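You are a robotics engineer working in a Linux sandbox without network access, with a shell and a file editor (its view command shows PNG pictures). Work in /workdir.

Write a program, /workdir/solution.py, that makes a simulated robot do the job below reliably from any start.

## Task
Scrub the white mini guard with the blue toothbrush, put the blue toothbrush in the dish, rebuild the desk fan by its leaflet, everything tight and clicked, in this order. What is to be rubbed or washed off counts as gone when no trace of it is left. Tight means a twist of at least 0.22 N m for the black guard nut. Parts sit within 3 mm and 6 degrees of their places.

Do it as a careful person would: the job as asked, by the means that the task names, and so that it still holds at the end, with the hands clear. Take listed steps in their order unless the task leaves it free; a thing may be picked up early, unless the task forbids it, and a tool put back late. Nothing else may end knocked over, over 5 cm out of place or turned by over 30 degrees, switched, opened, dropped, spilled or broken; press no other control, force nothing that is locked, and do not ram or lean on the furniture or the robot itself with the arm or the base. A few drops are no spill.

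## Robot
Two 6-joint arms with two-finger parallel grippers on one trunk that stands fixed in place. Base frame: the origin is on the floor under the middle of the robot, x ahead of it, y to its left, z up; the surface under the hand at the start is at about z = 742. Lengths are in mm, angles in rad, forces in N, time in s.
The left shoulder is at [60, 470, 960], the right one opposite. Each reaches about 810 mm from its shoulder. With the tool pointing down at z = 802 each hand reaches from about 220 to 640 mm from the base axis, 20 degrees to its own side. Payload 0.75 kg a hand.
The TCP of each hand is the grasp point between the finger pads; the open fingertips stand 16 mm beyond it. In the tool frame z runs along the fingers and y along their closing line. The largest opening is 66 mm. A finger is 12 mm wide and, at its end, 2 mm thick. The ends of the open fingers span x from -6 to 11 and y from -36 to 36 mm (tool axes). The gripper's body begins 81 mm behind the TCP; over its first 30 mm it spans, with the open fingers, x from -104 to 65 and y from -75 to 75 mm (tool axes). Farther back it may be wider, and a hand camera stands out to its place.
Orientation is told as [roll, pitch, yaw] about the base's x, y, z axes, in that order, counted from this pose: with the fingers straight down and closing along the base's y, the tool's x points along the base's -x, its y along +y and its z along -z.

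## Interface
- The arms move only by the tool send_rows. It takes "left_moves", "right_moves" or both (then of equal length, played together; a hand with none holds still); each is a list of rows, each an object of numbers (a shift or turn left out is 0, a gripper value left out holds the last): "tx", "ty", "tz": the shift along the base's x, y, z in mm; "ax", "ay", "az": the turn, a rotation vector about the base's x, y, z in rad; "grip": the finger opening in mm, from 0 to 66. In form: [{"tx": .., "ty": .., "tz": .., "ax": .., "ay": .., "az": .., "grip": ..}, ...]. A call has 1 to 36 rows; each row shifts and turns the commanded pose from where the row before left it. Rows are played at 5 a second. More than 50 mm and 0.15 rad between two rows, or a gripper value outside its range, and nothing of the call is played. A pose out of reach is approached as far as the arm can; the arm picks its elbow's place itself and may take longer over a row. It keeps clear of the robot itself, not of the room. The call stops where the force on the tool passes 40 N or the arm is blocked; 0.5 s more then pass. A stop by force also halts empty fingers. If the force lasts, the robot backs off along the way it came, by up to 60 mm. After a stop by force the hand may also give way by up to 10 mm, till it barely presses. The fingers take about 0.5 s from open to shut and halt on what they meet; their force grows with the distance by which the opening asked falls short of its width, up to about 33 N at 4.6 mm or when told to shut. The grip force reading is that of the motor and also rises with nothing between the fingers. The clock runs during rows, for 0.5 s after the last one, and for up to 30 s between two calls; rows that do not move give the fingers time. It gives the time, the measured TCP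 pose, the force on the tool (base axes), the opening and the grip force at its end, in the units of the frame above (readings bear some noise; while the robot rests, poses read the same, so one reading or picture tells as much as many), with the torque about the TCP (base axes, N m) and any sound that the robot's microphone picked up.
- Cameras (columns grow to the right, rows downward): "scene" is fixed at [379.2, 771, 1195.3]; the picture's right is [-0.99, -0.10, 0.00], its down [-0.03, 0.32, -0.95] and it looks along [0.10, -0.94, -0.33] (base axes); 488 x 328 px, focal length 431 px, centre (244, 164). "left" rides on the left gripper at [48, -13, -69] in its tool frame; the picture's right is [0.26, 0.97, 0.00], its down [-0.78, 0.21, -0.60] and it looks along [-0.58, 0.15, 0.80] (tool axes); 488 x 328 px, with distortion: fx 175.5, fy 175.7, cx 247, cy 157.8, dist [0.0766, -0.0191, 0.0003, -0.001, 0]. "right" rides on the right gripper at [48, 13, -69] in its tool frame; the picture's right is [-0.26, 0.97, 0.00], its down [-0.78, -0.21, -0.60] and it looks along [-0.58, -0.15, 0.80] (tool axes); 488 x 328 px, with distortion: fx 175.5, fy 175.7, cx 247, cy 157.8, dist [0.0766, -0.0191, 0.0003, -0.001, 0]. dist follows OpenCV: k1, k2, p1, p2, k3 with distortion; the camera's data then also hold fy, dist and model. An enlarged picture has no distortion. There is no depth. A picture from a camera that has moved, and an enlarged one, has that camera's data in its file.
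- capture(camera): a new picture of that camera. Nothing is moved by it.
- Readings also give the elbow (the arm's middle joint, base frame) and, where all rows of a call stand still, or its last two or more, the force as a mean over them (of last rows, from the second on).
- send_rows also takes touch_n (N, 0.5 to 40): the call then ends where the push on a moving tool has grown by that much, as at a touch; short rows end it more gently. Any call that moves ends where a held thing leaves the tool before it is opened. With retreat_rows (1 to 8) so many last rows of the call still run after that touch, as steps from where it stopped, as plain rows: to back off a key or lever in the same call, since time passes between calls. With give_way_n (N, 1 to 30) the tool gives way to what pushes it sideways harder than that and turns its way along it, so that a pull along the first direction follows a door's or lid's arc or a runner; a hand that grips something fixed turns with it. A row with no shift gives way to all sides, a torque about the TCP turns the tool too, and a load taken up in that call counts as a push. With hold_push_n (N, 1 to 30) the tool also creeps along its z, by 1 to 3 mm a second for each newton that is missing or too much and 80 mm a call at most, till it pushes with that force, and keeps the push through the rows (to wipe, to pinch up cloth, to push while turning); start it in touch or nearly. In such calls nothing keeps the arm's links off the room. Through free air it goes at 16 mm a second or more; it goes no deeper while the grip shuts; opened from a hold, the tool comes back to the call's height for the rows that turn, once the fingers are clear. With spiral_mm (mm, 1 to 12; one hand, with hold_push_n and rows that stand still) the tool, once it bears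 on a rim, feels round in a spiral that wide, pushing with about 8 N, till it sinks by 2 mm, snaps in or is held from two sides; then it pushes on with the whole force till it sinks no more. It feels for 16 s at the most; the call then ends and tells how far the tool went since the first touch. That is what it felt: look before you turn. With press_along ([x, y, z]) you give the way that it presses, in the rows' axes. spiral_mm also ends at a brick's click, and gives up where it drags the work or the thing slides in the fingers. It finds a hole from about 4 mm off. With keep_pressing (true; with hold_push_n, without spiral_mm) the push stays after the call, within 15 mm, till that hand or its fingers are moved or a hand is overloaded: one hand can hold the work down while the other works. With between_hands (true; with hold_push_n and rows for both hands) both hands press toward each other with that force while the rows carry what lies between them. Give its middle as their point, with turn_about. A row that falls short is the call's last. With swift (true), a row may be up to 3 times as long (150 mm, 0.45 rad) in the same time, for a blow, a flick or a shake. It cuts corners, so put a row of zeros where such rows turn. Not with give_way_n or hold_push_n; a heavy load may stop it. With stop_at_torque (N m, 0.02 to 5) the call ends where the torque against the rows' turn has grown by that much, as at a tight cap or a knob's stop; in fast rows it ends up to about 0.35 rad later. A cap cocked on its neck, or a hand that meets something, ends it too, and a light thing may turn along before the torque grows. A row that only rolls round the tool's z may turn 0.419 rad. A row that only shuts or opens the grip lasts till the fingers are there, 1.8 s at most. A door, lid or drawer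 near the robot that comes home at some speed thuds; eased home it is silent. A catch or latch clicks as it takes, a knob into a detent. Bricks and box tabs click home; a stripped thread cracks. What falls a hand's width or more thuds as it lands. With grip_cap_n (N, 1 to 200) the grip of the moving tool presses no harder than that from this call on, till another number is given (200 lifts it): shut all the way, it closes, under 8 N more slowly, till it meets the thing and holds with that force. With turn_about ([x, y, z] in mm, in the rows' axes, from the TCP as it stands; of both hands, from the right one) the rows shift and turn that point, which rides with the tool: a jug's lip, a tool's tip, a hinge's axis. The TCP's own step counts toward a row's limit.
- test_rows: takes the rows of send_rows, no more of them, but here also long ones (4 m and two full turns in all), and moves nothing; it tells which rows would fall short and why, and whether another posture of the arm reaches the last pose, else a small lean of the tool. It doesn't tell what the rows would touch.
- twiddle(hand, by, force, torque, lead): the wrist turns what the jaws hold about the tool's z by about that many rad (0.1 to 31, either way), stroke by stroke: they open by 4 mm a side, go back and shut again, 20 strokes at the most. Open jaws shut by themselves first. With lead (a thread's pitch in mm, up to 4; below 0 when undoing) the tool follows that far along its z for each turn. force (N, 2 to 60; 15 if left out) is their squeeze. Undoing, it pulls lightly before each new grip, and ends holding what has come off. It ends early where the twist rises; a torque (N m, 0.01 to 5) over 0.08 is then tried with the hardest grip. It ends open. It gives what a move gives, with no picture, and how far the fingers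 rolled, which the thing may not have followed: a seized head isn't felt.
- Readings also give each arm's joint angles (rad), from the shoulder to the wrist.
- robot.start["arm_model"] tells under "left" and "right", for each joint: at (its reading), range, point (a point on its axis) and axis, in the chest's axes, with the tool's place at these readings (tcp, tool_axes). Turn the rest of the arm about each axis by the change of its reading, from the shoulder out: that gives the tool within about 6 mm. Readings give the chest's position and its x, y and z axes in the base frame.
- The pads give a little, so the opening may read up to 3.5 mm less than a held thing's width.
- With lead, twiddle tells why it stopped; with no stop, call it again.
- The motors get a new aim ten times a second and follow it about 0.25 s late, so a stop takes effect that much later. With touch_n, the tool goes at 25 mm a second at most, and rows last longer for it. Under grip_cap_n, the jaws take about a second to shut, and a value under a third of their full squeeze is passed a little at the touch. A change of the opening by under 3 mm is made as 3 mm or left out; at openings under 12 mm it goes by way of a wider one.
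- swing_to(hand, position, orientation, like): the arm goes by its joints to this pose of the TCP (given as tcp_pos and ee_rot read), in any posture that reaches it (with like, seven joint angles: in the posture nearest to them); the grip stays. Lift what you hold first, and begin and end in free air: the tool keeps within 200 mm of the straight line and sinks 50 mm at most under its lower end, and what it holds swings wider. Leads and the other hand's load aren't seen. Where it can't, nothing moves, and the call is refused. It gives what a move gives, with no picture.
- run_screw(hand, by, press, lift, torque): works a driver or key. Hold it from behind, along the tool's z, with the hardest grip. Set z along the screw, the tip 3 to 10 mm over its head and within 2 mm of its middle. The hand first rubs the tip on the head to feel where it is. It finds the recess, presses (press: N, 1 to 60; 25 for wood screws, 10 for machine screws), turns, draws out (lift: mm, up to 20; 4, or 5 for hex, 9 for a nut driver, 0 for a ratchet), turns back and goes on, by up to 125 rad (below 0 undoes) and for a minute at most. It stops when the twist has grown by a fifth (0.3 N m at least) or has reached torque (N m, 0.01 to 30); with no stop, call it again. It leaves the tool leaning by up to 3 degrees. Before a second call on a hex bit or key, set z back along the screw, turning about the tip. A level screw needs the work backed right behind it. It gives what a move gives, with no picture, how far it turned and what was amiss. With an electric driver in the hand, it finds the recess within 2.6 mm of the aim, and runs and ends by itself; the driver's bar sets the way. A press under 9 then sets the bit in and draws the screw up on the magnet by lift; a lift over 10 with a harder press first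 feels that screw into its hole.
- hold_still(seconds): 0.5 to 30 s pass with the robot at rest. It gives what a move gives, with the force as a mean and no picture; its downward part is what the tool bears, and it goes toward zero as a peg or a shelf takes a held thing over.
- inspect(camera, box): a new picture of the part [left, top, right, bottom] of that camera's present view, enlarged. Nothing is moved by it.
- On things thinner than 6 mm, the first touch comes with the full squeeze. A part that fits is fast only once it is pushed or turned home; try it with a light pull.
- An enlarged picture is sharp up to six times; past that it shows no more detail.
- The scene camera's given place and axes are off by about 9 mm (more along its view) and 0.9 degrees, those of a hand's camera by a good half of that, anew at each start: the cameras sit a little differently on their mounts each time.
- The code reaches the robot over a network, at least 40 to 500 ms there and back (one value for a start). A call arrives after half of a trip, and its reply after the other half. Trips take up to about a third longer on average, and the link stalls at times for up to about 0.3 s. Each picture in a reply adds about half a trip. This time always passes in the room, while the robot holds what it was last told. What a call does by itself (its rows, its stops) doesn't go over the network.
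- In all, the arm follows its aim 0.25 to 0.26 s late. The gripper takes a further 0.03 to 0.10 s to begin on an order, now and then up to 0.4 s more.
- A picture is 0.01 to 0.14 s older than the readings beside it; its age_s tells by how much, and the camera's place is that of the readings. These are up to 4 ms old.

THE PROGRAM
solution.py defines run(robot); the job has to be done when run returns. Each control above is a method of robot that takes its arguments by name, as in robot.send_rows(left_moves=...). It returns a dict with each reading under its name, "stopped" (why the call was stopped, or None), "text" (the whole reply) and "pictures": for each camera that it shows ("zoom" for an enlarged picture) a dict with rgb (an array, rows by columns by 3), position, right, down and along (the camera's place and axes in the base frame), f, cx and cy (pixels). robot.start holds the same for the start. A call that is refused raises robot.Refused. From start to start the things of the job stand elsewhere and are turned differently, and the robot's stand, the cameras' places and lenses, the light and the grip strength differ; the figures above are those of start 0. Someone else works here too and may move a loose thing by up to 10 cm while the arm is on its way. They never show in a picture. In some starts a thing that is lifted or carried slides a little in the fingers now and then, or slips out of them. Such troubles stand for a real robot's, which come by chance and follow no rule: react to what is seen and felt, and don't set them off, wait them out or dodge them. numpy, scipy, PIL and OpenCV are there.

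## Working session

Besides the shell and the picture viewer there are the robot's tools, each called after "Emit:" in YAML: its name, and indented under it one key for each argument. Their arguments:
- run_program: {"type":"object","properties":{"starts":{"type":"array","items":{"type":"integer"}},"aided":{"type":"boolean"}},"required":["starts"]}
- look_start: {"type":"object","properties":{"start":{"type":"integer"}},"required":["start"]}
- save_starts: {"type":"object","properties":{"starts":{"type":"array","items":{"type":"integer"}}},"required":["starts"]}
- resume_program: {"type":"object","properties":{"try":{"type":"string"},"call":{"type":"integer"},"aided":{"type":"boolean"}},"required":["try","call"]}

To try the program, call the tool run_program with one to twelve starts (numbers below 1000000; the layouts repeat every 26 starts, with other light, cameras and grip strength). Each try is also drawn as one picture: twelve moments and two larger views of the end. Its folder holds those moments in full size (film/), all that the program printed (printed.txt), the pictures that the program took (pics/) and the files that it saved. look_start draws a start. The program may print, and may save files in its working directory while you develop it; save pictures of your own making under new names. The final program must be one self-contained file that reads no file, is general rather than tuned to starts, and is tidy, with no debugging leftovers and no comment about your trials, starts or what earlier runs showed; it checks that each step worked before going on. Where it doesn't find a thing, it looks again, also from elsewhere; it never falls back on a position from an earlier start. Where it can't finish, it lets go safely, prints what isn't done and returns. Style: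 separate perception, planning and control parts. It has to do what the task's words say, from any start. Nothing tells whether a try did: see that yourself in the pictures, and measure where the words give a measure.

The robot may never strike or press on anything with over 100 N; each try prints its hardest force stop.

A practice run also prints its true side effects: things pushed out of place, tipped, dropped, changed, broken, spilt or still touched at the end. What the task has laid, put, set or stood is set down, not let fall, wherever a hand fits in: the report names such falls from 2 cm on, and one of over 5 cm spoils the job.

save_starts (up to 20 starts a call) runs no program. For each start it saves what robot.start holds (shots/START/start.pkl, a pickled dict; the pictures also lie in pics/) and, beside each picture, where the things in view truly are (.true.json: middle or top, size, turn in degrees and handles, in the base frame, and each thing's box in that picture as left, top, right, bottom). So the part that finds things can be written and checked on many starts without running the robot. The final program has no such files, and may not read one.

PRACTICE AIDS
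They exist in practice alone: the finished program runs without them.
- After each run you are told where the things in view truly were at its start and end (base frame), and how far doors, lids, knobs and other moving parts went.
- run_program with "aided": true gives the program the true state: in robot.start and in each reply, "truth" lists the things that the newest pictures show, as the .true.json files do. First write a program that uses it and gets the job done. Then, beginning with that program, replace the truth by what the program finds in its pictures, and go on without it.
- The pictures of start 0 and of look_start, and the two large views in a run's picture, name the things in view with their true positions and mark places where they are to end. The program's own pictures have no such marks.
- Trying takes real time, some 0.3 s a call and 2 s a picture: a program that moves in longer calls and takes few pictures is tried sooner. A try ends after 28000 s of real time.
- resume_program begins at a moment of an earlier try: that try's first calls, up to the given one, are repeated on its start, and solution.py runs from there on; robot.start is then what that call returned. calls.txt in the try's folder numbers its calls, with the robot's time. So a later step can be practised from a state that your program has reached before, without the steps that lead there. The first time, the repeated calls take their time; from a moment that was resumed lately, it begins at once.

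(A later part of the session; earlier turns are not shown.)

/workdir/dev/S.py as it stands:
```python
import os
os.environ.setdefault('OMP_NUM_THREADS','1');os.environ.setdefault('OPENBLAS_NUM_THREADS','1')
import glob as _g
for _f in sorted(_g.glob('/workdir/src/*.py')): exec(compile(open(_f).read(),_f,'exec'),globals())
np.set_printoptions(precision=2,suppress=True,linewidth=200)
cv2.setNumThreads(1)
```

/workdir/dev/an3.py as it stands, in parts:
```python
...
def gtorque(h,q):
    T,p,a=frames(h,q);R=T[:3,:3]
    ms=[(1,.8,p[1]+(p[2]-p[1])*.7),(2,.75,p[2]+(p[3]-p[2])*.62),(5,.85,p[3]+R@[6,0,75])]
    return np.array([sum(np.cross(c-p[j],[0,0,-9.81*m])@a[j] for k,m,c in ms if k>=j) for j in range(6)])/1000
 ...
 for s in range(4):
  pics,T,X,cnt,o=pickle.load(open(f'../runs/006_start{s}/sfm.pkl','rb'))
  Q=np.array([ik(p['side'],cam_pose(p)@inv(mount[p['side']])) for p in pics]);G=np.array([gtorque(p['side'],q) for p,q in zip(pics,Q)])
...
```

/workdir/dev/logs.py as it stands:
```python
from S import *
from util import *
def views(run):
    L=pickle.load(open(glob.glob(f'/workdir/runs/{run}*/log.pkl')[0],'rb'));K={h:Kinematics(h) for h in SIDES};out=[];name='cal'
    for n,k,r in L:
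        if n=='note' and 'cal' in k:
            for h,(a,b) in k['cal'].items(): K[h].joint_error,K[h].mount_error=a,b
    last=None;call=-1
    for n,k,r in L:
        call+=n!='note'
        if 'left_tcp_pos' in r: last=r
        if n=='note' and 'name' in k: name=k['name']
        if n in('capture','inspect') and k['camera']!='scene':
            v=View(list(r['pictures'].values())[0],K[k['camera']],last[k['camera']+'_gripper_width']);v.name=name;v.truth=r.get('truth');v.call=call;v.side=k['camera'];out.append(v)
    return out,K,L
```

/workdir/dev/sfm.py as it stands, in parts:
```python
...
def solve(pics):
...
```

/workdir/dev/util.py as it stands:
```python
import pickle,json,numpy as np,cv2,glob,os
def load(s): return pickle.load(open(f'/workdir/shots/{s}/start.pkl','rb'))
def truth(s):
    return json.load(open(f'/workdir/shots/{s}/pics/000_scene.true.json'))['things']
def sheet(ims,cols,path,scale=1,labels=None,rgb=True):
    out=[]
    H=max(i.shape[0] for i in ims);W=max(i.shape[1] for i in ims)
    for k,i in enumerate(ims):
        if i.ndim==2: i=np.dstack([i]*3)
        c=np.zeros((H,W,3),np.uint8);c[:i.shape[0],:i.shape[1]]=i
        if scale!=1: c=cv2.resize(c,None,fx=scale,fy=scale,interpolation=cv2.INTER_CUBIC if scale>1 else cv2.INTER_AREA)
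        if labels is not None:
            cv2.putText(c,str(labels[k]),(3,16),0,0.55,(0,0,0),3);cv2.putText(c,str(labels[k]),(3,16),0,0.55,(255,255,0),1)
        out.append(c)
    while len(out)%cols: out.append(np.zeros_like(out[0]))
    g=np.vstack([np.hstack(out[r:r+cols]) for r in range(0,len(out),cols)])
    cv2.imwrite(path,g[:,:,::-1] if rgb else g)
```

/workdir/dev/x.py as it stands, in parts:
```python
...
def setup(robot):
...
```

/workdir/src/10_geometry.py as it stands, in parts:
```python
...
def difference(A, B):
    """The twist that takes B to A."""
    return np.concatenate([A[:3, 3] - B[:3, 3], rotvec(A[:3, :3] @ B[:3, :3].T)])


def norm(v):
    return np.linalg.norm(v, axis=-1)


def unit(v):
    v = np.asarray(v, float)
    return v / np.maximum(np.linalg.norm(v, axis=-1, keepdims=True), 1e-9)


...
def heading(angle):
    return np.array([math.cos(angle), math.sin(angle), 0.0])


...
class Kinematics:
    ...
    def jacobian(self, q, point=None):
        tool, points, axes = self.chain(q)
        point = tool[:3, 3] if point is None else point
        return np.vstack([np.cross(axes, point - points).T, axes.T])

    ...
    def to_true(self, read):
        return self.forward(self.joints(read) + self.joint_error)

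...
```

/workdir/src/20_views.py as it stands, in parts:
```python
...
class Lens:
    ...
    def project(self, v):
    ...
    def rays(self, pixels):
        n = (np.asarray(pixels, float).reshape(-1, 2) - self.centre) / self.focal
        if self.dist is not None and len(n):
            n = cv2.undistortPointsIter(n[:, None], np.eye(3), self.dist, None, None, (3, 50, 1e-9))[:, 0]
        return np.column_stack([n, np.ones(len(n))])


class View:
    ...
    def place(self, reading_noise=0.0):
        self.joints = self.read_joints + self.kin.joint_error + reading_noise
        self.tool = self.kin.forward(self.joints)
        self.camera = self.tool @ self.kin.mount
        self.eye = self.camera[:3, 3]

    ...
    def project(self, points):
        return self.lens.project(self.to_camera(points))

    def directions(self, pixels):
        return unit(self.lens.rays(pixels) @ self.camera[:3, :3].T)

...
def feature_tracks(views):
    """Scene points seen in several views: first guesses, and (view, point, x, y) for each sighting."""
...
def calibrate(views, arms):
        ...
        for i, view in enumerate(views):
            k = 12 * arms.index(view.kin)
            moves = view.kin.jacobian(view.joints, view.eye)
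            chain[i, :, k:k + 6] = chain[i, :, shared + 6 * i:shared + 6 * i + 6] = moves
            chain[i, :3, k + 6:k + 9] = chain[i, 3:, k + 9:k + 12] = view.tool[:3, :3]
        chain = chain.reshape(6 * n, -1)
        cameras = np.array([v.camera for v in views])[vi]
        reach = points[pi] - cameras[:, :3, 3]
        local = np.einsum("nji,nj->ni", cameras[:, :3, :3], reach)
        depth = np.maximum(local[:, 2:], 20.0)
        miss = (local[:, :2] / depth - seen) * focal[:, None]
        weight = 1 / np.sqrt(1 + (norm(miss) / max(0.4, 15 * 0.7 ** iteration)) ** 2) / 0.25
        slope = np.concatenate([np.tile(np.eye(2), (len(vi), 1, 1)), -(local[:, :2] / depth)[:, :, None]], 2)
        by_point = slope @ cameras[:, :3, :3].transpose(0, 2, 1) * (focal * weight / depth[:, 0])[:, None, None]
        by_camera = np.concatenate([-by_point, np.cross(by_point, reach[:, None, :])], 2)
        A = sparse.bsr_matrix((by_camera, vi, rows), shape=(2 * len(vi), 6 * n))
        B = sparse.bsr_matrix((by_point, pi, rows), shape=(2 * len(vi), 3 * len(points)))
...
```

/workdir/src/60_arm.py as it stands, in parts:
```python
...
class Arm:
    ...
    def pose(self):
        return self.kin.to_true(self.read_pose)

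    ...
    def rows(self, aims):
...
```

View /workdir/v/a.png

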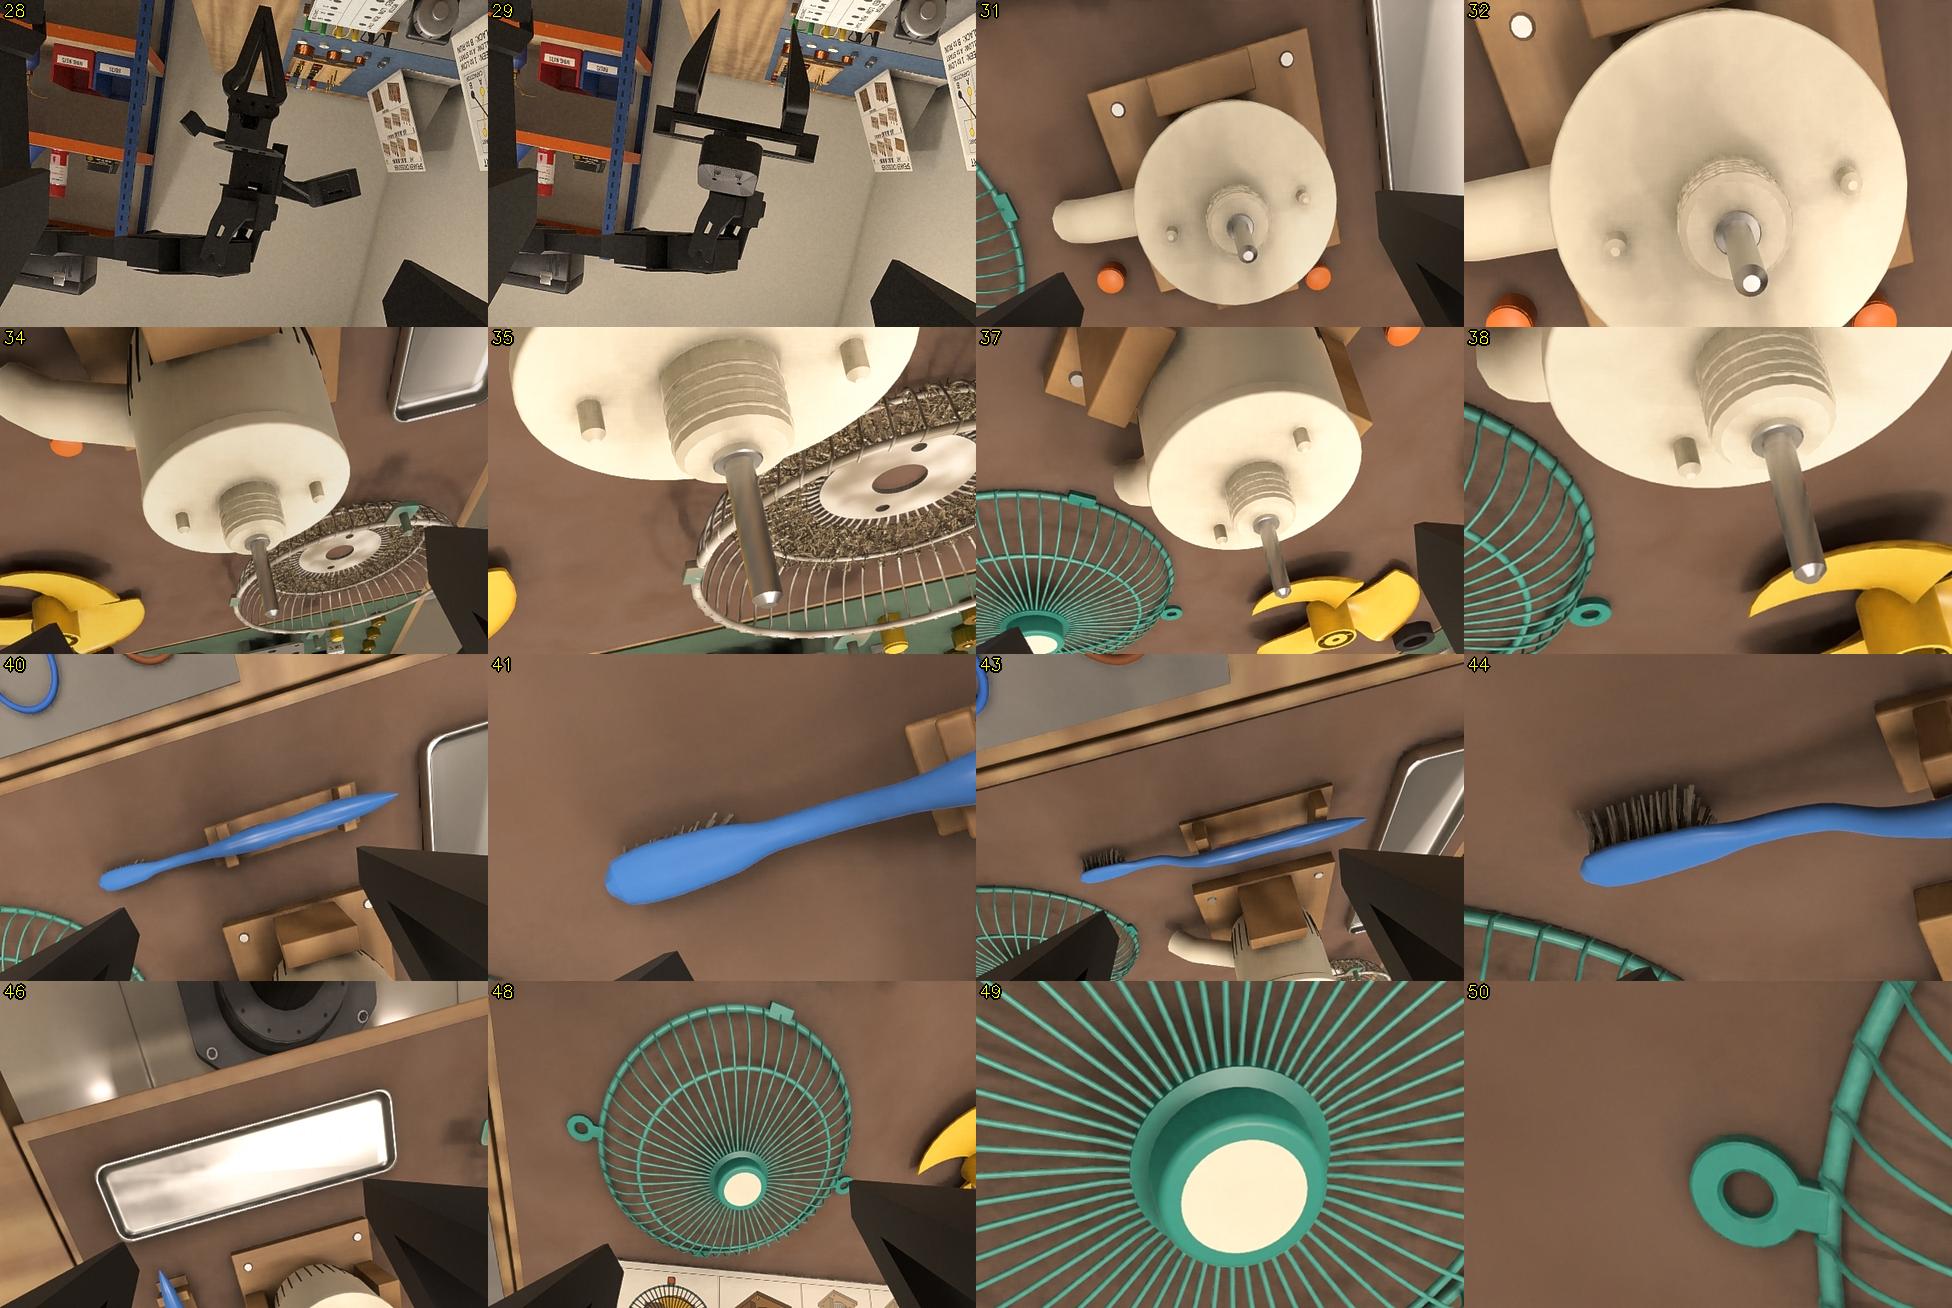

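View /workdir/v/b.png

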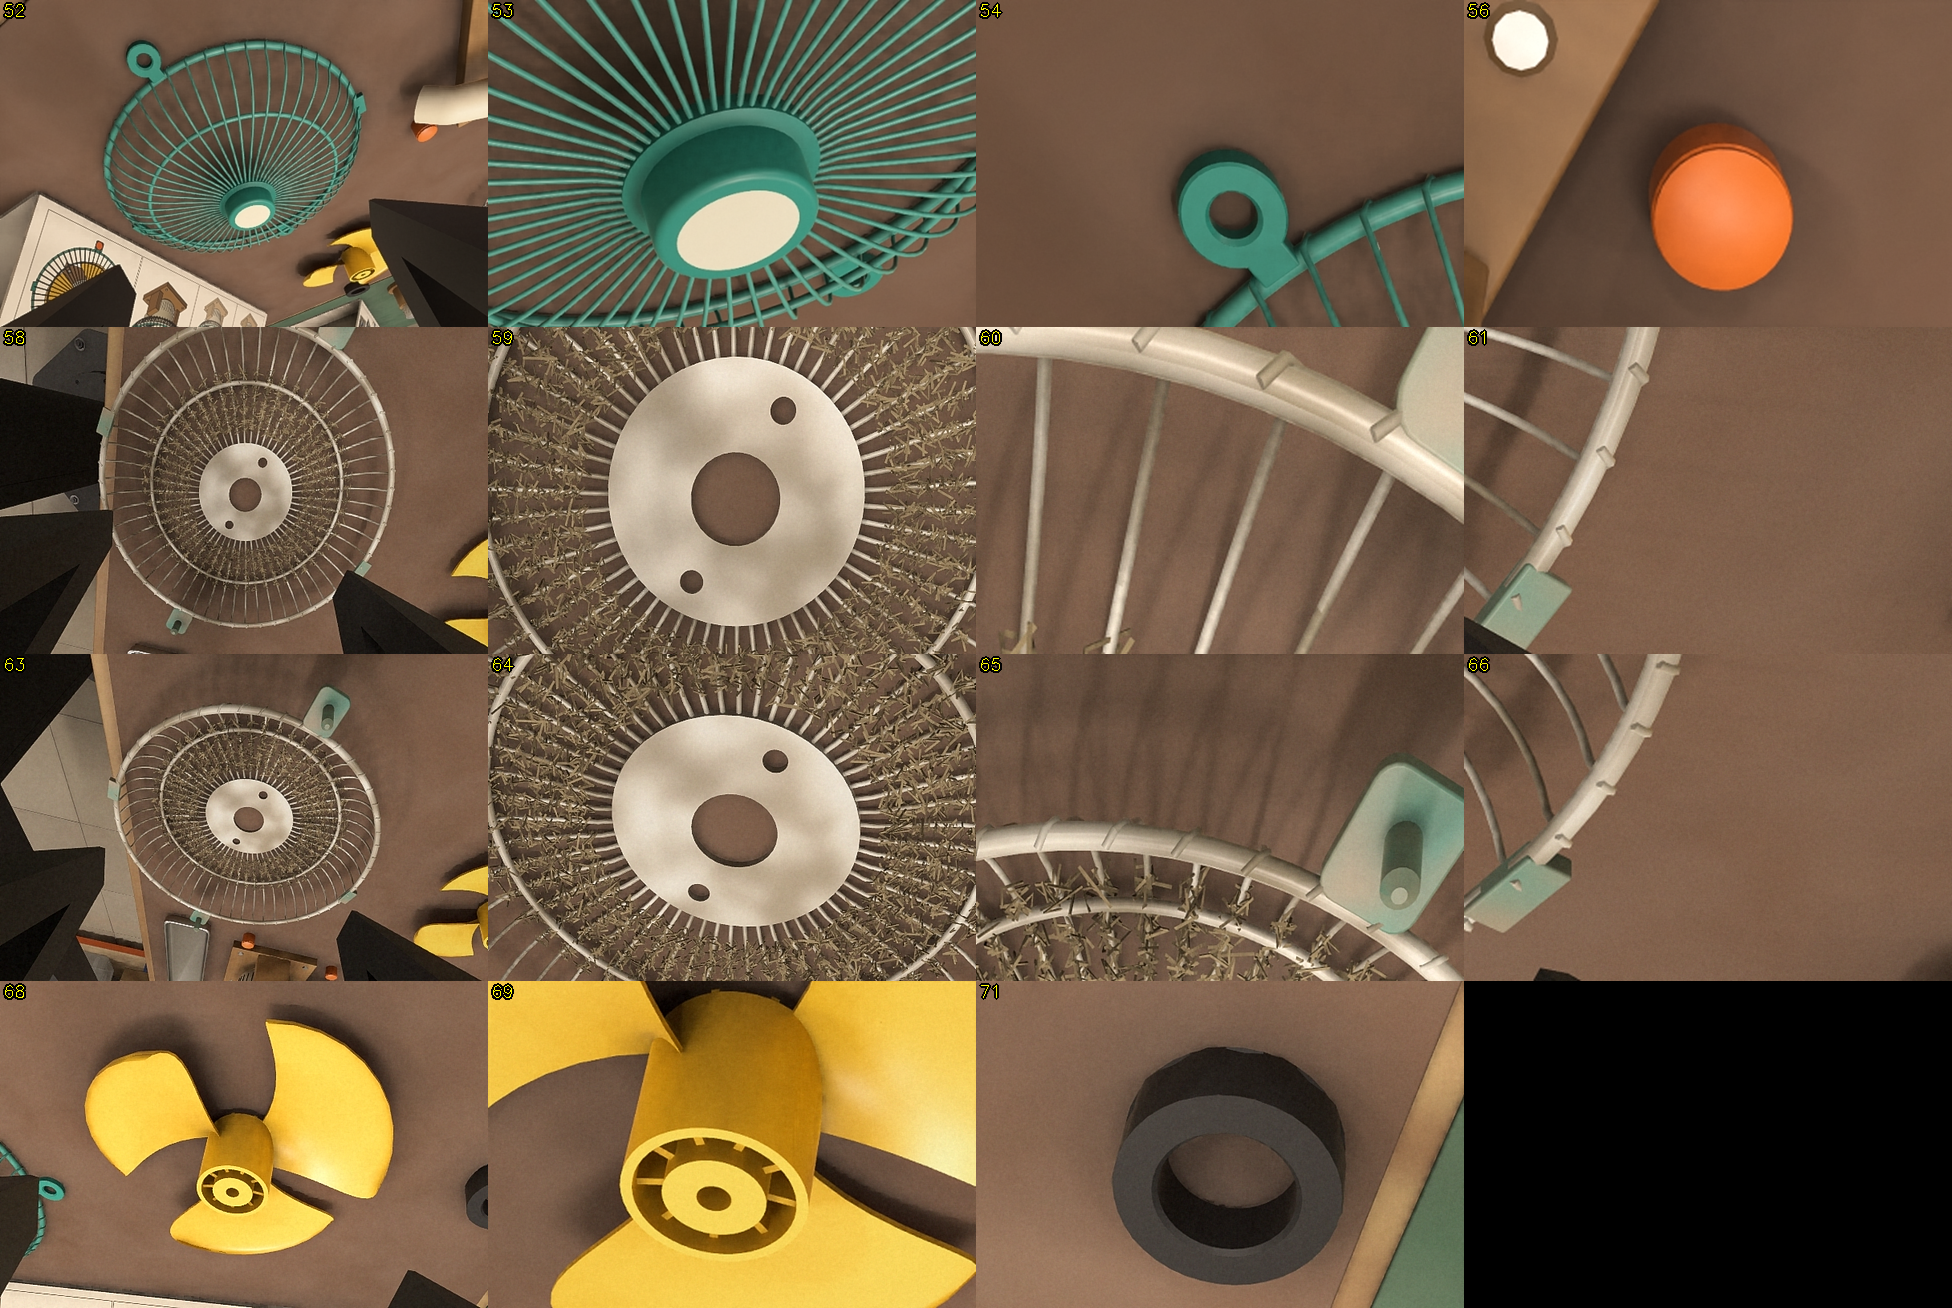

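```bash
cd /workdir/dev; cat >> logs.py <<'E'
def tri(obs):
    A=np.zeros((3,3));b=np.zeros(3)
    for v,px in obs:
        d=v.directions([px])[0];P=np.eye(3)-np.outer(d,d);A+=P;b+=P@v.eye
    X=np.linalg.solve(A,b);return X,[round(float(norm(v.project(X)-px)),1) for v,px in obs]
def ortho(v,o,ex,ey,xr,yr,s,grid=10):
    xs=np.arange(xr[0],xr[1],1/s);ys=np.arange(yr[1],yr[0],-1/s)
    P=np.array(o,float)+xs[None,:,None]*np.array(ex,float)+ys[:,None,None]*np.array(ey,float)
    px=v.project(P).astype(np.float32);im=cv2.remap(v.rgb,px[...,0],px[...,1],cv2.INTER_LINEAR);g=im.copy()
    if not grid: return im
    for x in range(int(math.ceil(xr[0]/grid))*grid,int(xr[1]),grid):
        c=int(round((x-xr[0])*s));cv2.line(g,(c,0),(c,9999),(0,0,255),1)
    for y in range(int(math.ceil(yr[0]/grid))*grid,int(yr[1]),grid):
        c=int(round((yr[1]-y)*s));cv2.line(g,(0,c),(9999,c),(0,0,255),1)
    im=cv2.addWeighted(im,.65,g,.35,0);k=grid*(1 if grid*s>28 else 2)
    for x in range(int(math.ceil(xr[0]/k))*k,int(xr[1]),k): cv2.putText(im,str(x),(int((x-xr[0])*s)+1,10),0,.35,(255,0,255),1)
    for y in range(int(math.ceil(yr[0]/k))*k,int(yr[1]),k): cv2.putText(im,str(y),(1,int((yr[1]-y)*s)-1),0,.35,(255,0,255),1)
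    return im
def side(v,c,xr,yr,s,grid=10):
    d=np.array(c,float)-v.eye;return ortho(v,c,unit(np.cross(d,UP)),UP,xr,yr,s,grid)
def top(v,c,r,s,grid=10,yaw=0): return ortho(v,c,heading(yaw),heading(yaw+math.pi/2),(-r,r),(-r,r),s,grid)
E
python3 -c "
from logs import *
V,K,L=views('008')
def t(n,*o): print(n,*tri([(V[i],(x%488,y%327)) for i,x,y in o]))
t('tip',(32,1751,283),(35,766,604),(38,1810,578))
t('pinA',(32,1615,249),(35,594,436))
t('pinB',(32,1851,184),(35,858,375),(38,1690,470))
t('tealtop',(49,1244,1196),(53,738,230))
t('eye',(50,1746,1195),(54,1233,215))
t('whitehub',(59,735,499),(64,734,830))
t('whitehole',(59,783,411),(64,775,761))
t('whitehole',(59,691,582),(64,699,893))
t('whitepad',(61,1517,602),(66,1516,884))
t('whitepin',(58,176,631),(63,197,926))
t('brushtail',(40,399,795),(43,1367,818))
t('brushhead',(41,607,886),(44,1582,868))
v=V[28];T=[r for n,k,r in L if n=='send_rows']
ims=[]
for v,r,e in ((V[28],T[15],0),(V[29],T[16],1)):
    P=K['right'].to_true(pose(Rotation.from_euler('xyz',r['right_ee_rot']).as_matrix()@TOOL_DOWN,r['right_tcp_pos']))
    v.rgb=(255*(v.rgb/255.)**.55).astype(np.uint8)
    ims.append(ortho(v,P[:3,3],P[:3,e],P[:3,2],(-170,110) if e==0 else (-110,110),(-240,30),3))
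sheet(ims,2,'../v/a.png')
"
```

```text
tip [ 447.7  -193.66  888.38] [1.6, 2.1, 1.3]
pinA [ 474.56 -193.99  846.26] [0.3, 0.3]
pinB [ 430.39 -215.43  872.19] [82.1, 76.9, 80.3]
tealtop [ 677.94 -207.69  790.81] [0.8, 0.7]
eye [ 678.81 -321.13  748.82] [1.1, 1.1]
whitehub [373.37  59.78 744.59] [0.2, 0.2]
whitehole [380.22  85.65 745.06] [0.3, 0.3]
whitehole [366.76  33.41 745.17] [0.1, 0.1]
whitepad [470.85  36.85 781.25] [0.6, 0.6]
whitepin [345.48 -52.71 788.19] [0.5, 0.4]
brushtail [ 381.13 -306.2   767.07] [0.6, 0.5]
brushhead [ 573.39 -302.98  756.98] [0.8, 0.8]
```

View /workdir/v/a.png

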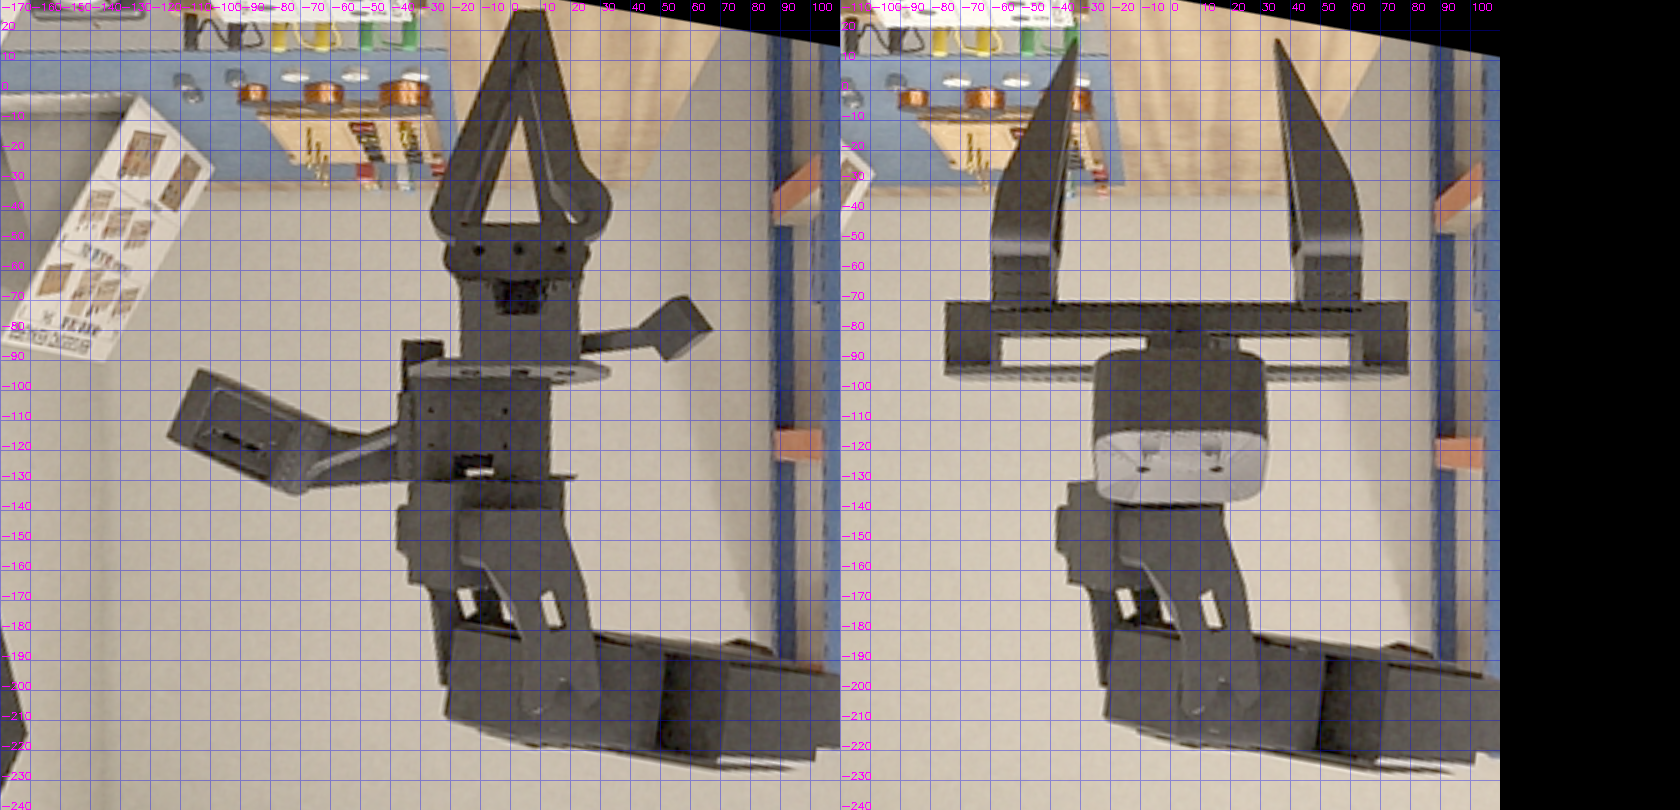

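```bash
cd /workdir
cd dev; python3 -c "
from logs import *
V,K,L=views('008')
m=[447.7,-193.66,838]
ims=[side(V[35],m,(-40,40),(-12,56),8,5),side(V[34],m,(-60,110),(-100,44),3.75),side(V[53],[677.94,-207.69,790.8],(-32,32),(-36,18),10,5),
top(V[50],[678.81,-321.13,748.8],17,16,5),side(V[65],[401.4,172.3,776],(-20,20),(-16,18),16,5),top(V[59],[373.37,59.78,744.8],40,6.8,5)]
sheet(ims,3,'../v/a.png')
e=unit([573.39-381.13,3.2,0]);n=np.cross(UP,e);c=[477.2,-304.6,744.5]
sheet([ortho(V[43],c,e,UP,(-100,100),(-10,40),7,5),ortho(V[44],c,e,UP,(-100,100),(-10,40),7,5),ortho(V[40],np.add(c,[0,0,20]),e,n,(-100,100),(-25,25),7,5)],1,'../v/b.png')
"
```

```text
(no output)
```

View /workdir/v/a.png

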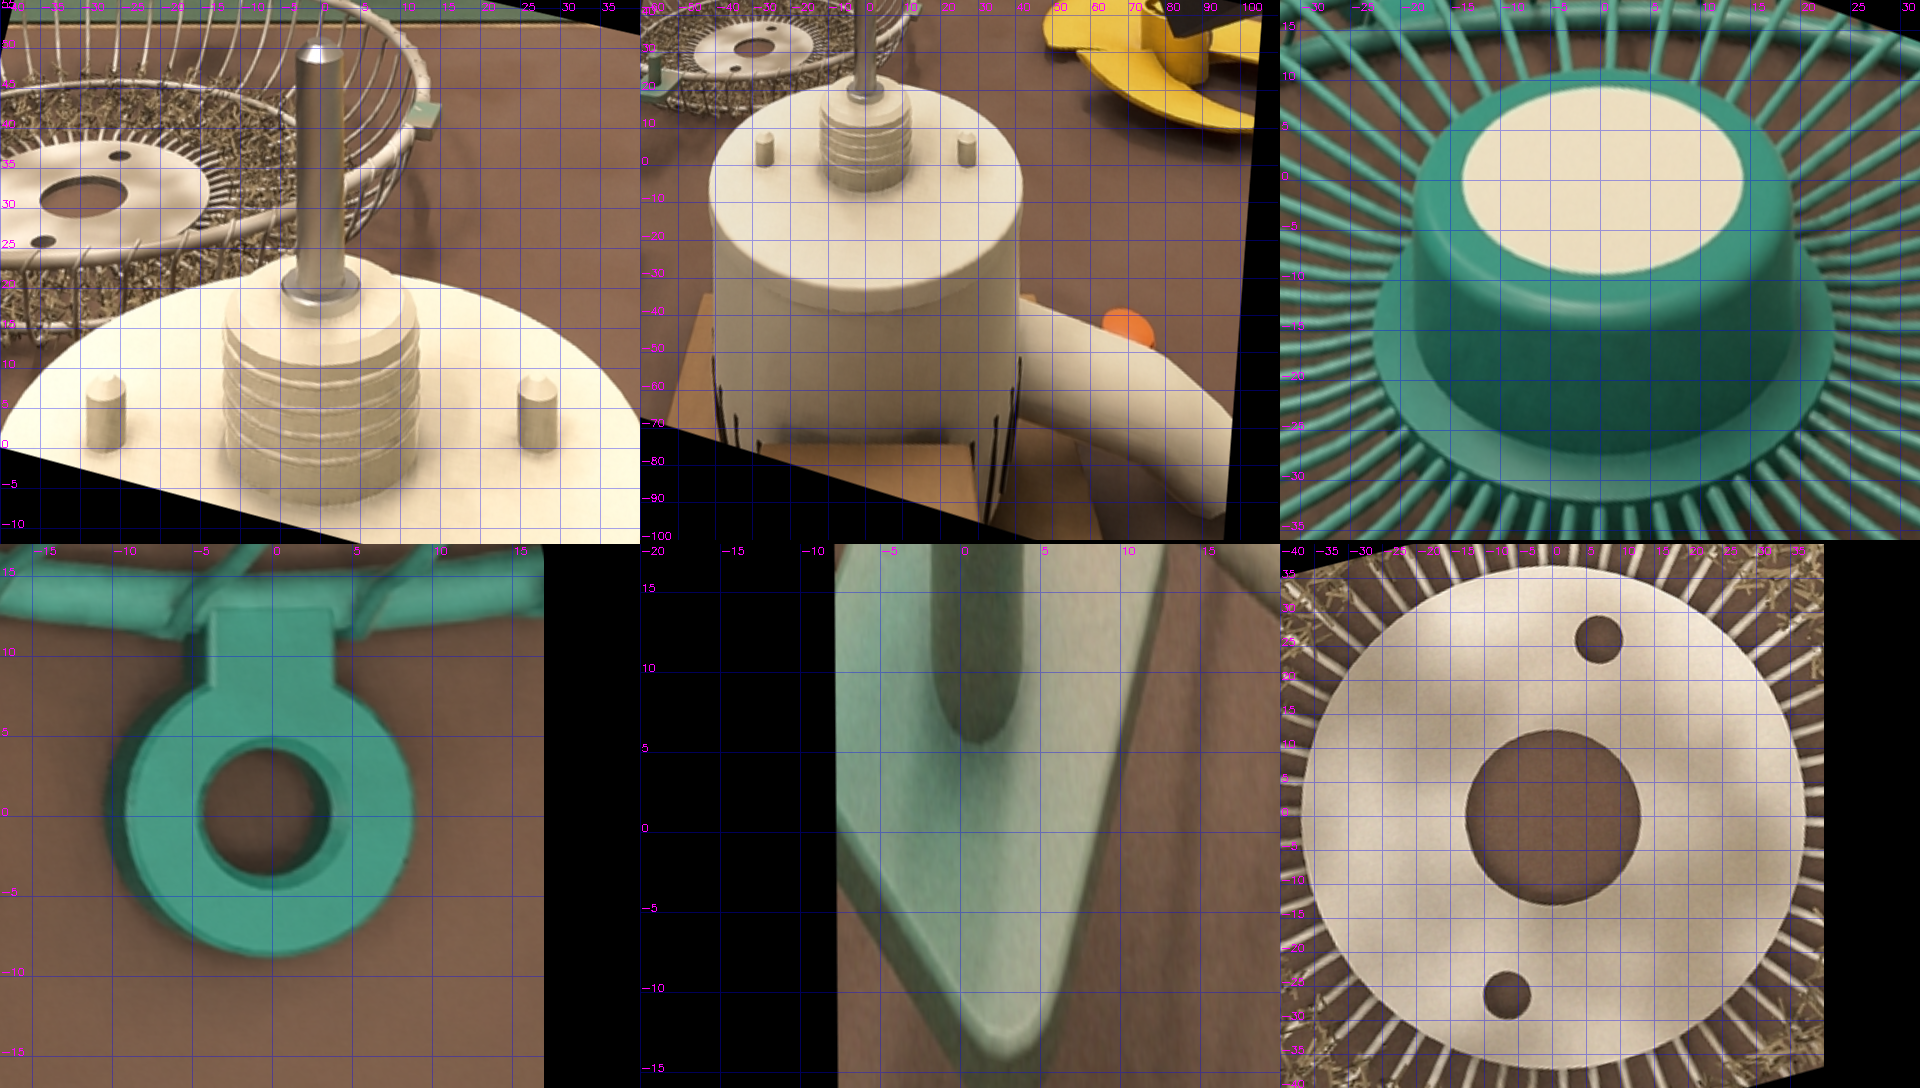

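View /workdir/v/b.png

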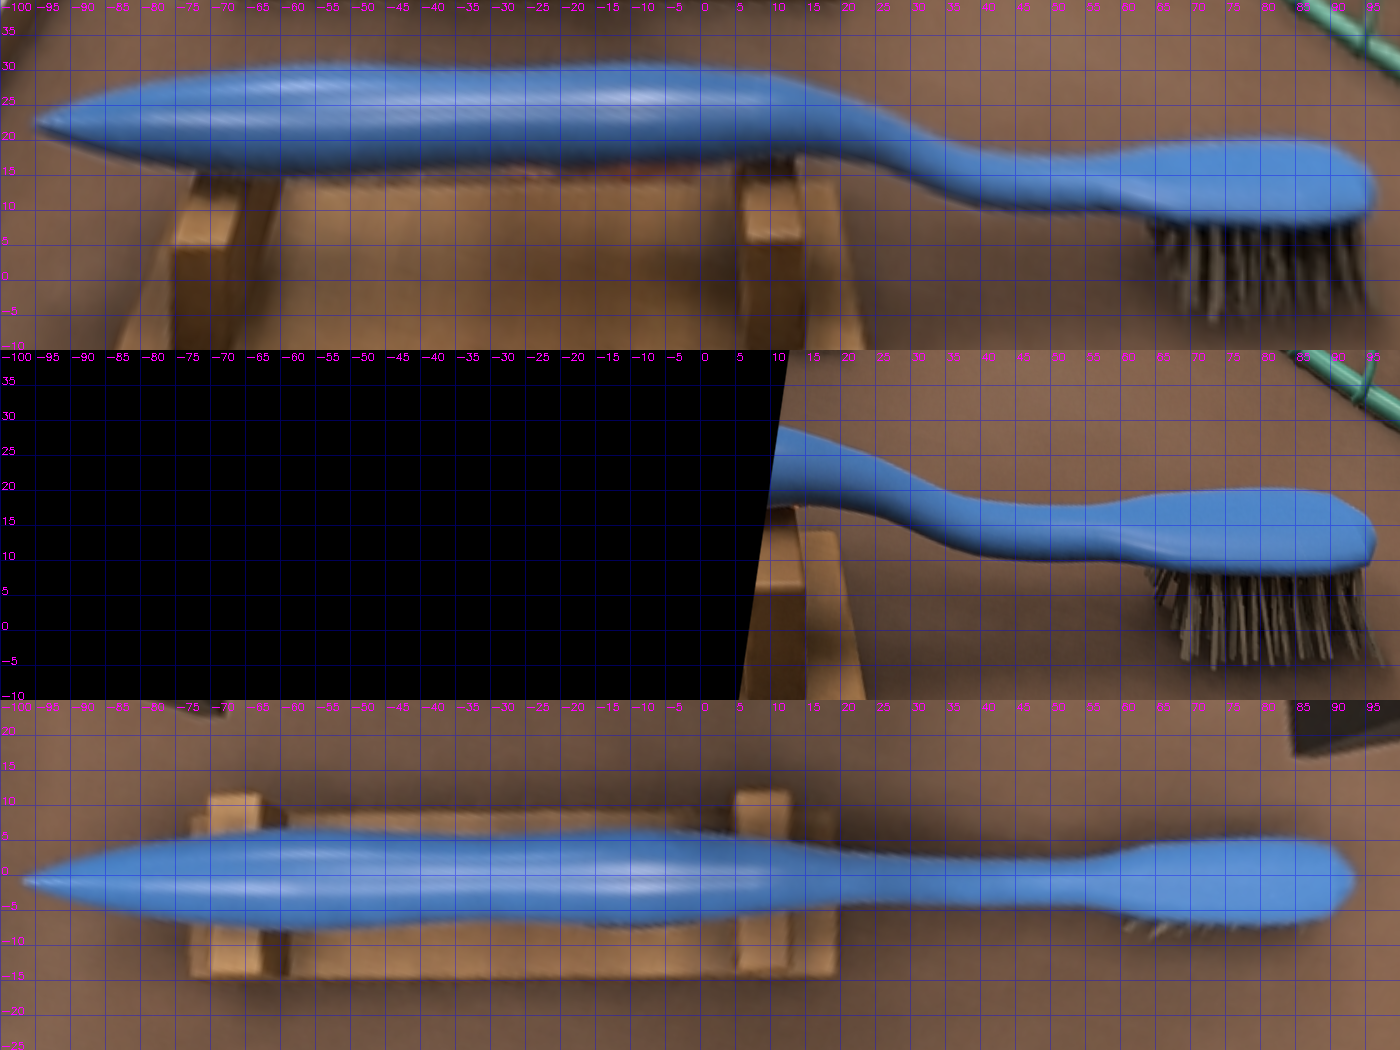

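```bash
cd /workdir
cd dev; cat > an6.py <<'E'
from logs import *
from an3 import gtorque
import sys
def ba(views,arms,points,sightings,use):
    points=points.copy();vi,pi,seen0=sightings[:,0].astype(int),sightings[:,1].astype(int),sightings[:,2:]
    n=len(views);NP=23;sh=2*NP
    sp=JOINT_ERROR_SPREAD+MOUNT_ERROR_SPREAD+[x if 'i' in use else 1e-8 for x in (.02,.02,.02,.02,.02)]+[x if 'f' in use else 1e-9 for x in (1e-9,.003,.005,.02,.02,.02)]
    prior=1/np.array(sp*2+[.0005]*6*n)**2;x=np.zeros(len(prior));rows=np.arange(len(vi)+1)
    G=[gtorque('right' if v.kin.sign>0 else 'left',v.read_joints) for v in views];ai=np.array([arms.index(v.kin) for v in views])
    r2=(seen0**2).sum(1,keepdims=True);Ji=np.stack([seen0,seen0*0+[1,0],seen0*0+[0,1],seen0*r2,seen0*[0,1]],2)
    for it in range(20):
        for k,a in enumerate(arms): a.joint_error=x[k*NP:k*NP+6];a.mount_error=x[k*NP+6:k*NP+12]
        ch=np.zeros((n,11,len(prior)))
        for i,v in enumerate(views):
            k=NP*ai[i];v.place(x[sh+6*i:sh+6*i+6]+G[i]*x[k+17:k+23]);m=v.kin.jacobian(v.joints,v.eye)
            ch[i,:6,k:k+6]=ch[i,:6,sh+6*i:sh+6*i+6]=m;ch[i,:3,k+6:k+9]=ch[i,3:6,k+9:k+12]=v.tool[:3,:3];ch[i,6:,k+12:k+17]=np.eye(5);ch[i,:6,k+17:k+23]=m*G[i]
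        ch=ch.reshape(11*n,-1);seen=seen0+np.einsum('nij,nj->ni',Ji,x[:sh].reshape(2,NP)[ai[vi],12:17])
        C=np.array([v.camera for v in views])[vi];reach=points[pi]-C[:,:3,3];loc=np.einsum('nji,nj->ni',C[:,:3,:3],reach);d=np.maximum(loc[:,2:],20)
        miss=(loc[:,:2]/d-seen)*175;w=1/np.sqrt(1+(norm(miss)/max(.4,15*.65**it))**2)/.25
        sl=np.concatenate([np.tile(np.eye(2),(len(vi),1,1)),-(loc[:,:2]/d)[:,:,None]],2);bp=sl@C[:,:3,:3].transpose(0,2,1)*(175*w/d[:,0])[:,None,None]
        bc=np.concatenate([-bp,np.cross(bp,reach[:,None,:]),-Ji*175*w[:,None,None]],2)
        A=sparse.bsr_matrix((bc,vi,rows),shape=(2*len(vi),11*n));B=sparse.bsr_matrix((bp,pi,rows),shape=(2*len(vi),3*len(points)))
        bl=np.tile(1e-5*np.eye(3),(len(points),1,1));np.add.at(bl,pi,bp.transpose(0,2,1)@bp);S_=sparse.bsr_matrix((np.linalg.inv(bl),rows[:len(points)],rows[:len(points)+1]))
        r=(miss*w[:,None]).ravel();U=A.T@B;H=ch.T@(A.T@A-U@S_@U.T).toarray()@ch+np.diag(prior)
        st=-np.linalg.solve(H,ch.T@(A.T@r-U@(S_@(B.T@r)))+prior*x);points-=(S_@(B.T@r+U.T@(ch@st))).reshape(-1,3);x=x+st
    print(use,'cost %.0f'%(np.log(1+(norm(miss)/.4)**2).sum()*.16/.0625+(prior*x*x).sum()),'noise',x[sh:].reshape(-1,6).std(0)*1000)
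    for y in x[:sh].reshape(2,NP): print('   ',(y[:6]*1000).round(1),y[6:9].round(1),'intr',(y[12:17]*1000).round(1),'flex',(y[18:]*1000).round(1))
for s in sys.argv[1:]:
    V,K,L=views(f'006_start{s}');V=[v for i,v in enumerate(V) if (i//2)%5 in (2,3,4)]
    import x
    P,Sg=feature_tracks(V)
    for use in ('-','i','if'): ba(V,list(K.values()),P,Sg,use)
E
python3 an6.py 0 1 > /tmp/a & python3 an6.py 2 3 >/tmp/b; wait; cat /tmp/a /tmp/b
python3 -c "
from logs import *
V,K,L=views('008')
for a,b in ((30,31),(33,34),(39,40),(47,48),(57,58),(62,63),(67,68)):
    f,z=V[a],V[b];yy,xx=np.mgrid[:z.rgb.shape[0],:488];px=f.lens.project(z.lens.rays(np.c_[xx.ravel(),yy.ravel()])).reshape(*xx.shape,2).astype(np.float32)
    w=cv2.remap(f.rgb,px[...,0],px[...,1],cv2.INTER_CUBIC).mean(2).astype(np.float32);k=z.lens.focal[0]/175.5
    M=cv2.findTransformECC(cv2.GaussianBlur(z.rgb.mean(2).astype(np.float32),(0,0),.6*k),w,np.eye(2,3,dtype=np.float32),cv2.MOTION_AFFINE)[1]
    print(round(k,2),(M@[244,164,1]-[244,164])/k,(np.diag(M)-1)*1000,difference(z.camera,f.camera)*[1,1,1,1e3,1e3,1e3])
"
```

```text
- cost 25266 noise [0.3 0.2 0.2 0.3 0.2 0.3]
    [-15.3  -2.   -7.8  36.2  13.4 -30.3] [ 8.4  0.1 -3.2] intr [-0. -0. -0. -0. -0.] flex [ 0. -0.  0. -0.  0.]
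    [ 18.5  -2.   -4.5 -51.2  -7.6  -5.4] [-4.5  0.2  4.7] intr [-0. -0. -0. -0. -0.] flex [0. 0. 0. 0. 0.]
i cost 25206 noise [0.3 0.2 0.2 0.3 0.2 0.3]
    [-14.3  -1.8  -8.2  36.8  13.2 -30.2] [ 8.6  0.  -4.2] intr [-2.9  0.2 -1.6 -0.9 -0.1] flex [ 0.  0.  0. -0.  0.]
    [ 18.5  -1.2  -5.4 -50.8  -7.1  -5.5] [-3.8  0.6  2.8] intr [-4.1 -0.9 -1.5 -0.9  0.1] flex [0. 0. 0. 0. 0.]
if cost 25186 noise [0.3 0.2 0.2 0.3 0.2 0.3]
    [-14.3  -1.8 -12.   37.2  12.9 -30.3] [ 8.6  0.  -4. ] intr [-3.2  0.2 -1.5 -1.  -0.1] flex [ 0.1  1.1  0.9 -0.3  3. ]
    [ 18.3  -2.7 -11.  -50.3  -7.6  -5.6] [-3.6  0.6  3.3] intr [-4.2 -0.9 -0.9 -1.  -0.2] flex [ 0.2  1.9  3.   0.2 22.7]
- cost 22367 noise [0.3 0.4 0.3 0.4 0.2 0.4]
    [-21.4   0.8  -1.9  53.  -36.7  -7.3] [ 2.1 -2.   0.7] intr [-0. -0.  0.  0. -0.] flex [-0.  0.  0. -0.  0.]
    [-15.2   2.6  -4.2  42.  -37.6   5.2] [-0.4 -0.2  2.8] intr [-0. -0. -0.  0. -0.] flex [-0. -0. -0. -0. -0.]
i cost 22333 noise [0.3 0.4 0.3 0.4 0.2 0.4]
    [-20.4   0.5  -2.   53.  -36.5  -7.3] [ 2.6 -2.  -0.1] intr [-2.8  0.1 -0.5 -0.2 -0.2] flex [-0.  0.  0.  0.  0.]
    [-15.1   2.6  -4.5  42.2 -37.2   5.2] [0.2 0.4 1.7] intr [-2.7 -1.4 -0.8 -0.4 -0.2] flex [-0. -0. -0. -0. -0.]
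if cost 22315 noise [0.3 0.3 0.2 0.4 0.2 0.4]
    [-20.2   1.4 -17.7  52.9 -36.   -7.2] [ 2.6 -2.  -0.1] intr [-2.5  0.1 -0.5 -0.1 -0.3] flex [-0.2  3.8  0.1 -3.7  0.1]
    [-15.1   3.4  -3.8  41.9 -36.9   5.1] [0.1 0.4 0.9] intr [-3.  -1.4 -1.5 -0.4  0.1] flex [-0.1 -0.4 -3.3 -2.9  2.9]
- cost 22442 noise [0.3 0.3 0.3 0.4 0.3 0.3]
    [ 19.3   2.4   6.1 -64.3  20.   14.6] [-3.9  0.9  5.4] intr [-0. -0. -0. -0. -0.] flex [-0. -0.  0. -0.  0.]
    [ -2.2  -1.    5.1  22.4   3.2 -66.4] [3.1 2.8 3.1] intr [-0. -0. -0. -0.  0.] flex [0. 0. 0. 0. 0.]
i cost 22347 noise [0.3 0.3 0.3 0.3 0.4 0.3]
    [ 20.1   3.1   5.5 -63.7  20.2  14.8] [-3.5  1.1  3.8] intr [-4.1 -0.6 -2.1 -1.1  0.4] flex [ 0. -0.  0.  0.  0.]
    [ -1.8  -0.5   4.6  23.    3.6 -66. ] [3.6 3.2 1.2] intr [-4.3 -1.  -2.  -1.1  0.7] flex [0. 0. 0. 0. 0.]
if cost 22328 noise [0.3 0.3 0.2 0.3 0.3 0.3]
    [ 20.1   3.1  13.8 -63.4  19.5  14.8] [-3.5  1.1  4.2] intr [-4.2 -0.6 -1.8 -1.2  0.4] flex [ 0.1 -1.9  1.7  3.6  0.4]
    [ -1.9  -1.5   4.5  23.6   2.7 -66. ] [3.7 3.2 2. ] intr [-4.1 -1.1 -1.3 -1.2  0.3] flex [0.2 0.3 3.2 4.3 6.7]
- cost 19606 noise [0.2 0.2 0.2 0.2 0.2 0.2]
    [-5.9 -5.2  0.6 17.9  3.6 32.9] [11.  -2.5 -0.5] intr [-0. -0.  0. -0. -0.] flex [ 0.  0. -0. -0. -0.]
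    [ -5.1  -0.5  -6.5  13.3   9.1 -44.1] [ 3.8 -3.   2.6] intr [-0. -0. -0. -0. -0.] flex [-0. -0.  0. -0.  0.]
i cost 19542 noise [0.2 0.2 0.2 0.2 0.2 0.2]
    [-4.6 -5.3  0.1 18.1  4.  33.2] [11.8 -2.8 -1.7] intr [-3.8  0.4 -0.7 -0.7 -0.4] flex [ 0.  0. -0. -0. -0.]
    [ -4.9  -0.3  -6.9  13.6   9.7 -44.1] [ 4.3 -2.3  1.1] intr [-2.7 -1.5 -1.5 -0.5 -0.4] flex [ 0. -0. -0.  0.  0.]
if cost 19533 noise [0.2 0.2 0.2 0.2 0.2 0.2]
    [ -4.8  -7.1 -11.   18.4   4.6  33. ] [11.7 -2.8 -2.1] intr [-4.1  0.4 -1.  -0.8 -0.3] flex [ 0.2  2.9 -0.5 -4.  -6.6]
    [ -4.8  -0.9  -4.7  13.6   9.7 -44.1] [ 4.3 -2.3  0.8] intr [-2.9 -1.5 -1.9 -0.6 -0.3] flex [ 0.  -0.5 -0.9 -0.2  5.2]
2.6 [0.01 0.15] [-0.06  2.54] [-0.   -0.    0.    0.07 -0.08  0.06]
3.07 [0.12 0.12] [-0.35  1.58] [-0.1  -0.   -0.   -0.01 -0.06 -0.05]
1.94 [-0.68  0.5 ] [ 5.95 -6.78] [ 0.1   0.1   0.   -0.01 -0.09 -0.02]
2.01 [0.01 0.41] [-1.12 -6.23] [ 0.1  -0.    0.    0.06 -0.07 -0.03]
1.88 [0.03 0.33] [ 0.16 -3.26] [-0.   -0.   -0.   -0.05 -0.05 -0.03]
1.99 [0.02 0.19] [ 0.7 -1.1] [0. 0. 0. 0. 0. 0.]
2.97 [0.05 0.17] [ 1.04 -3.31] [ 0.    0.    0.   -0.12 -0.11 -0.01]
```

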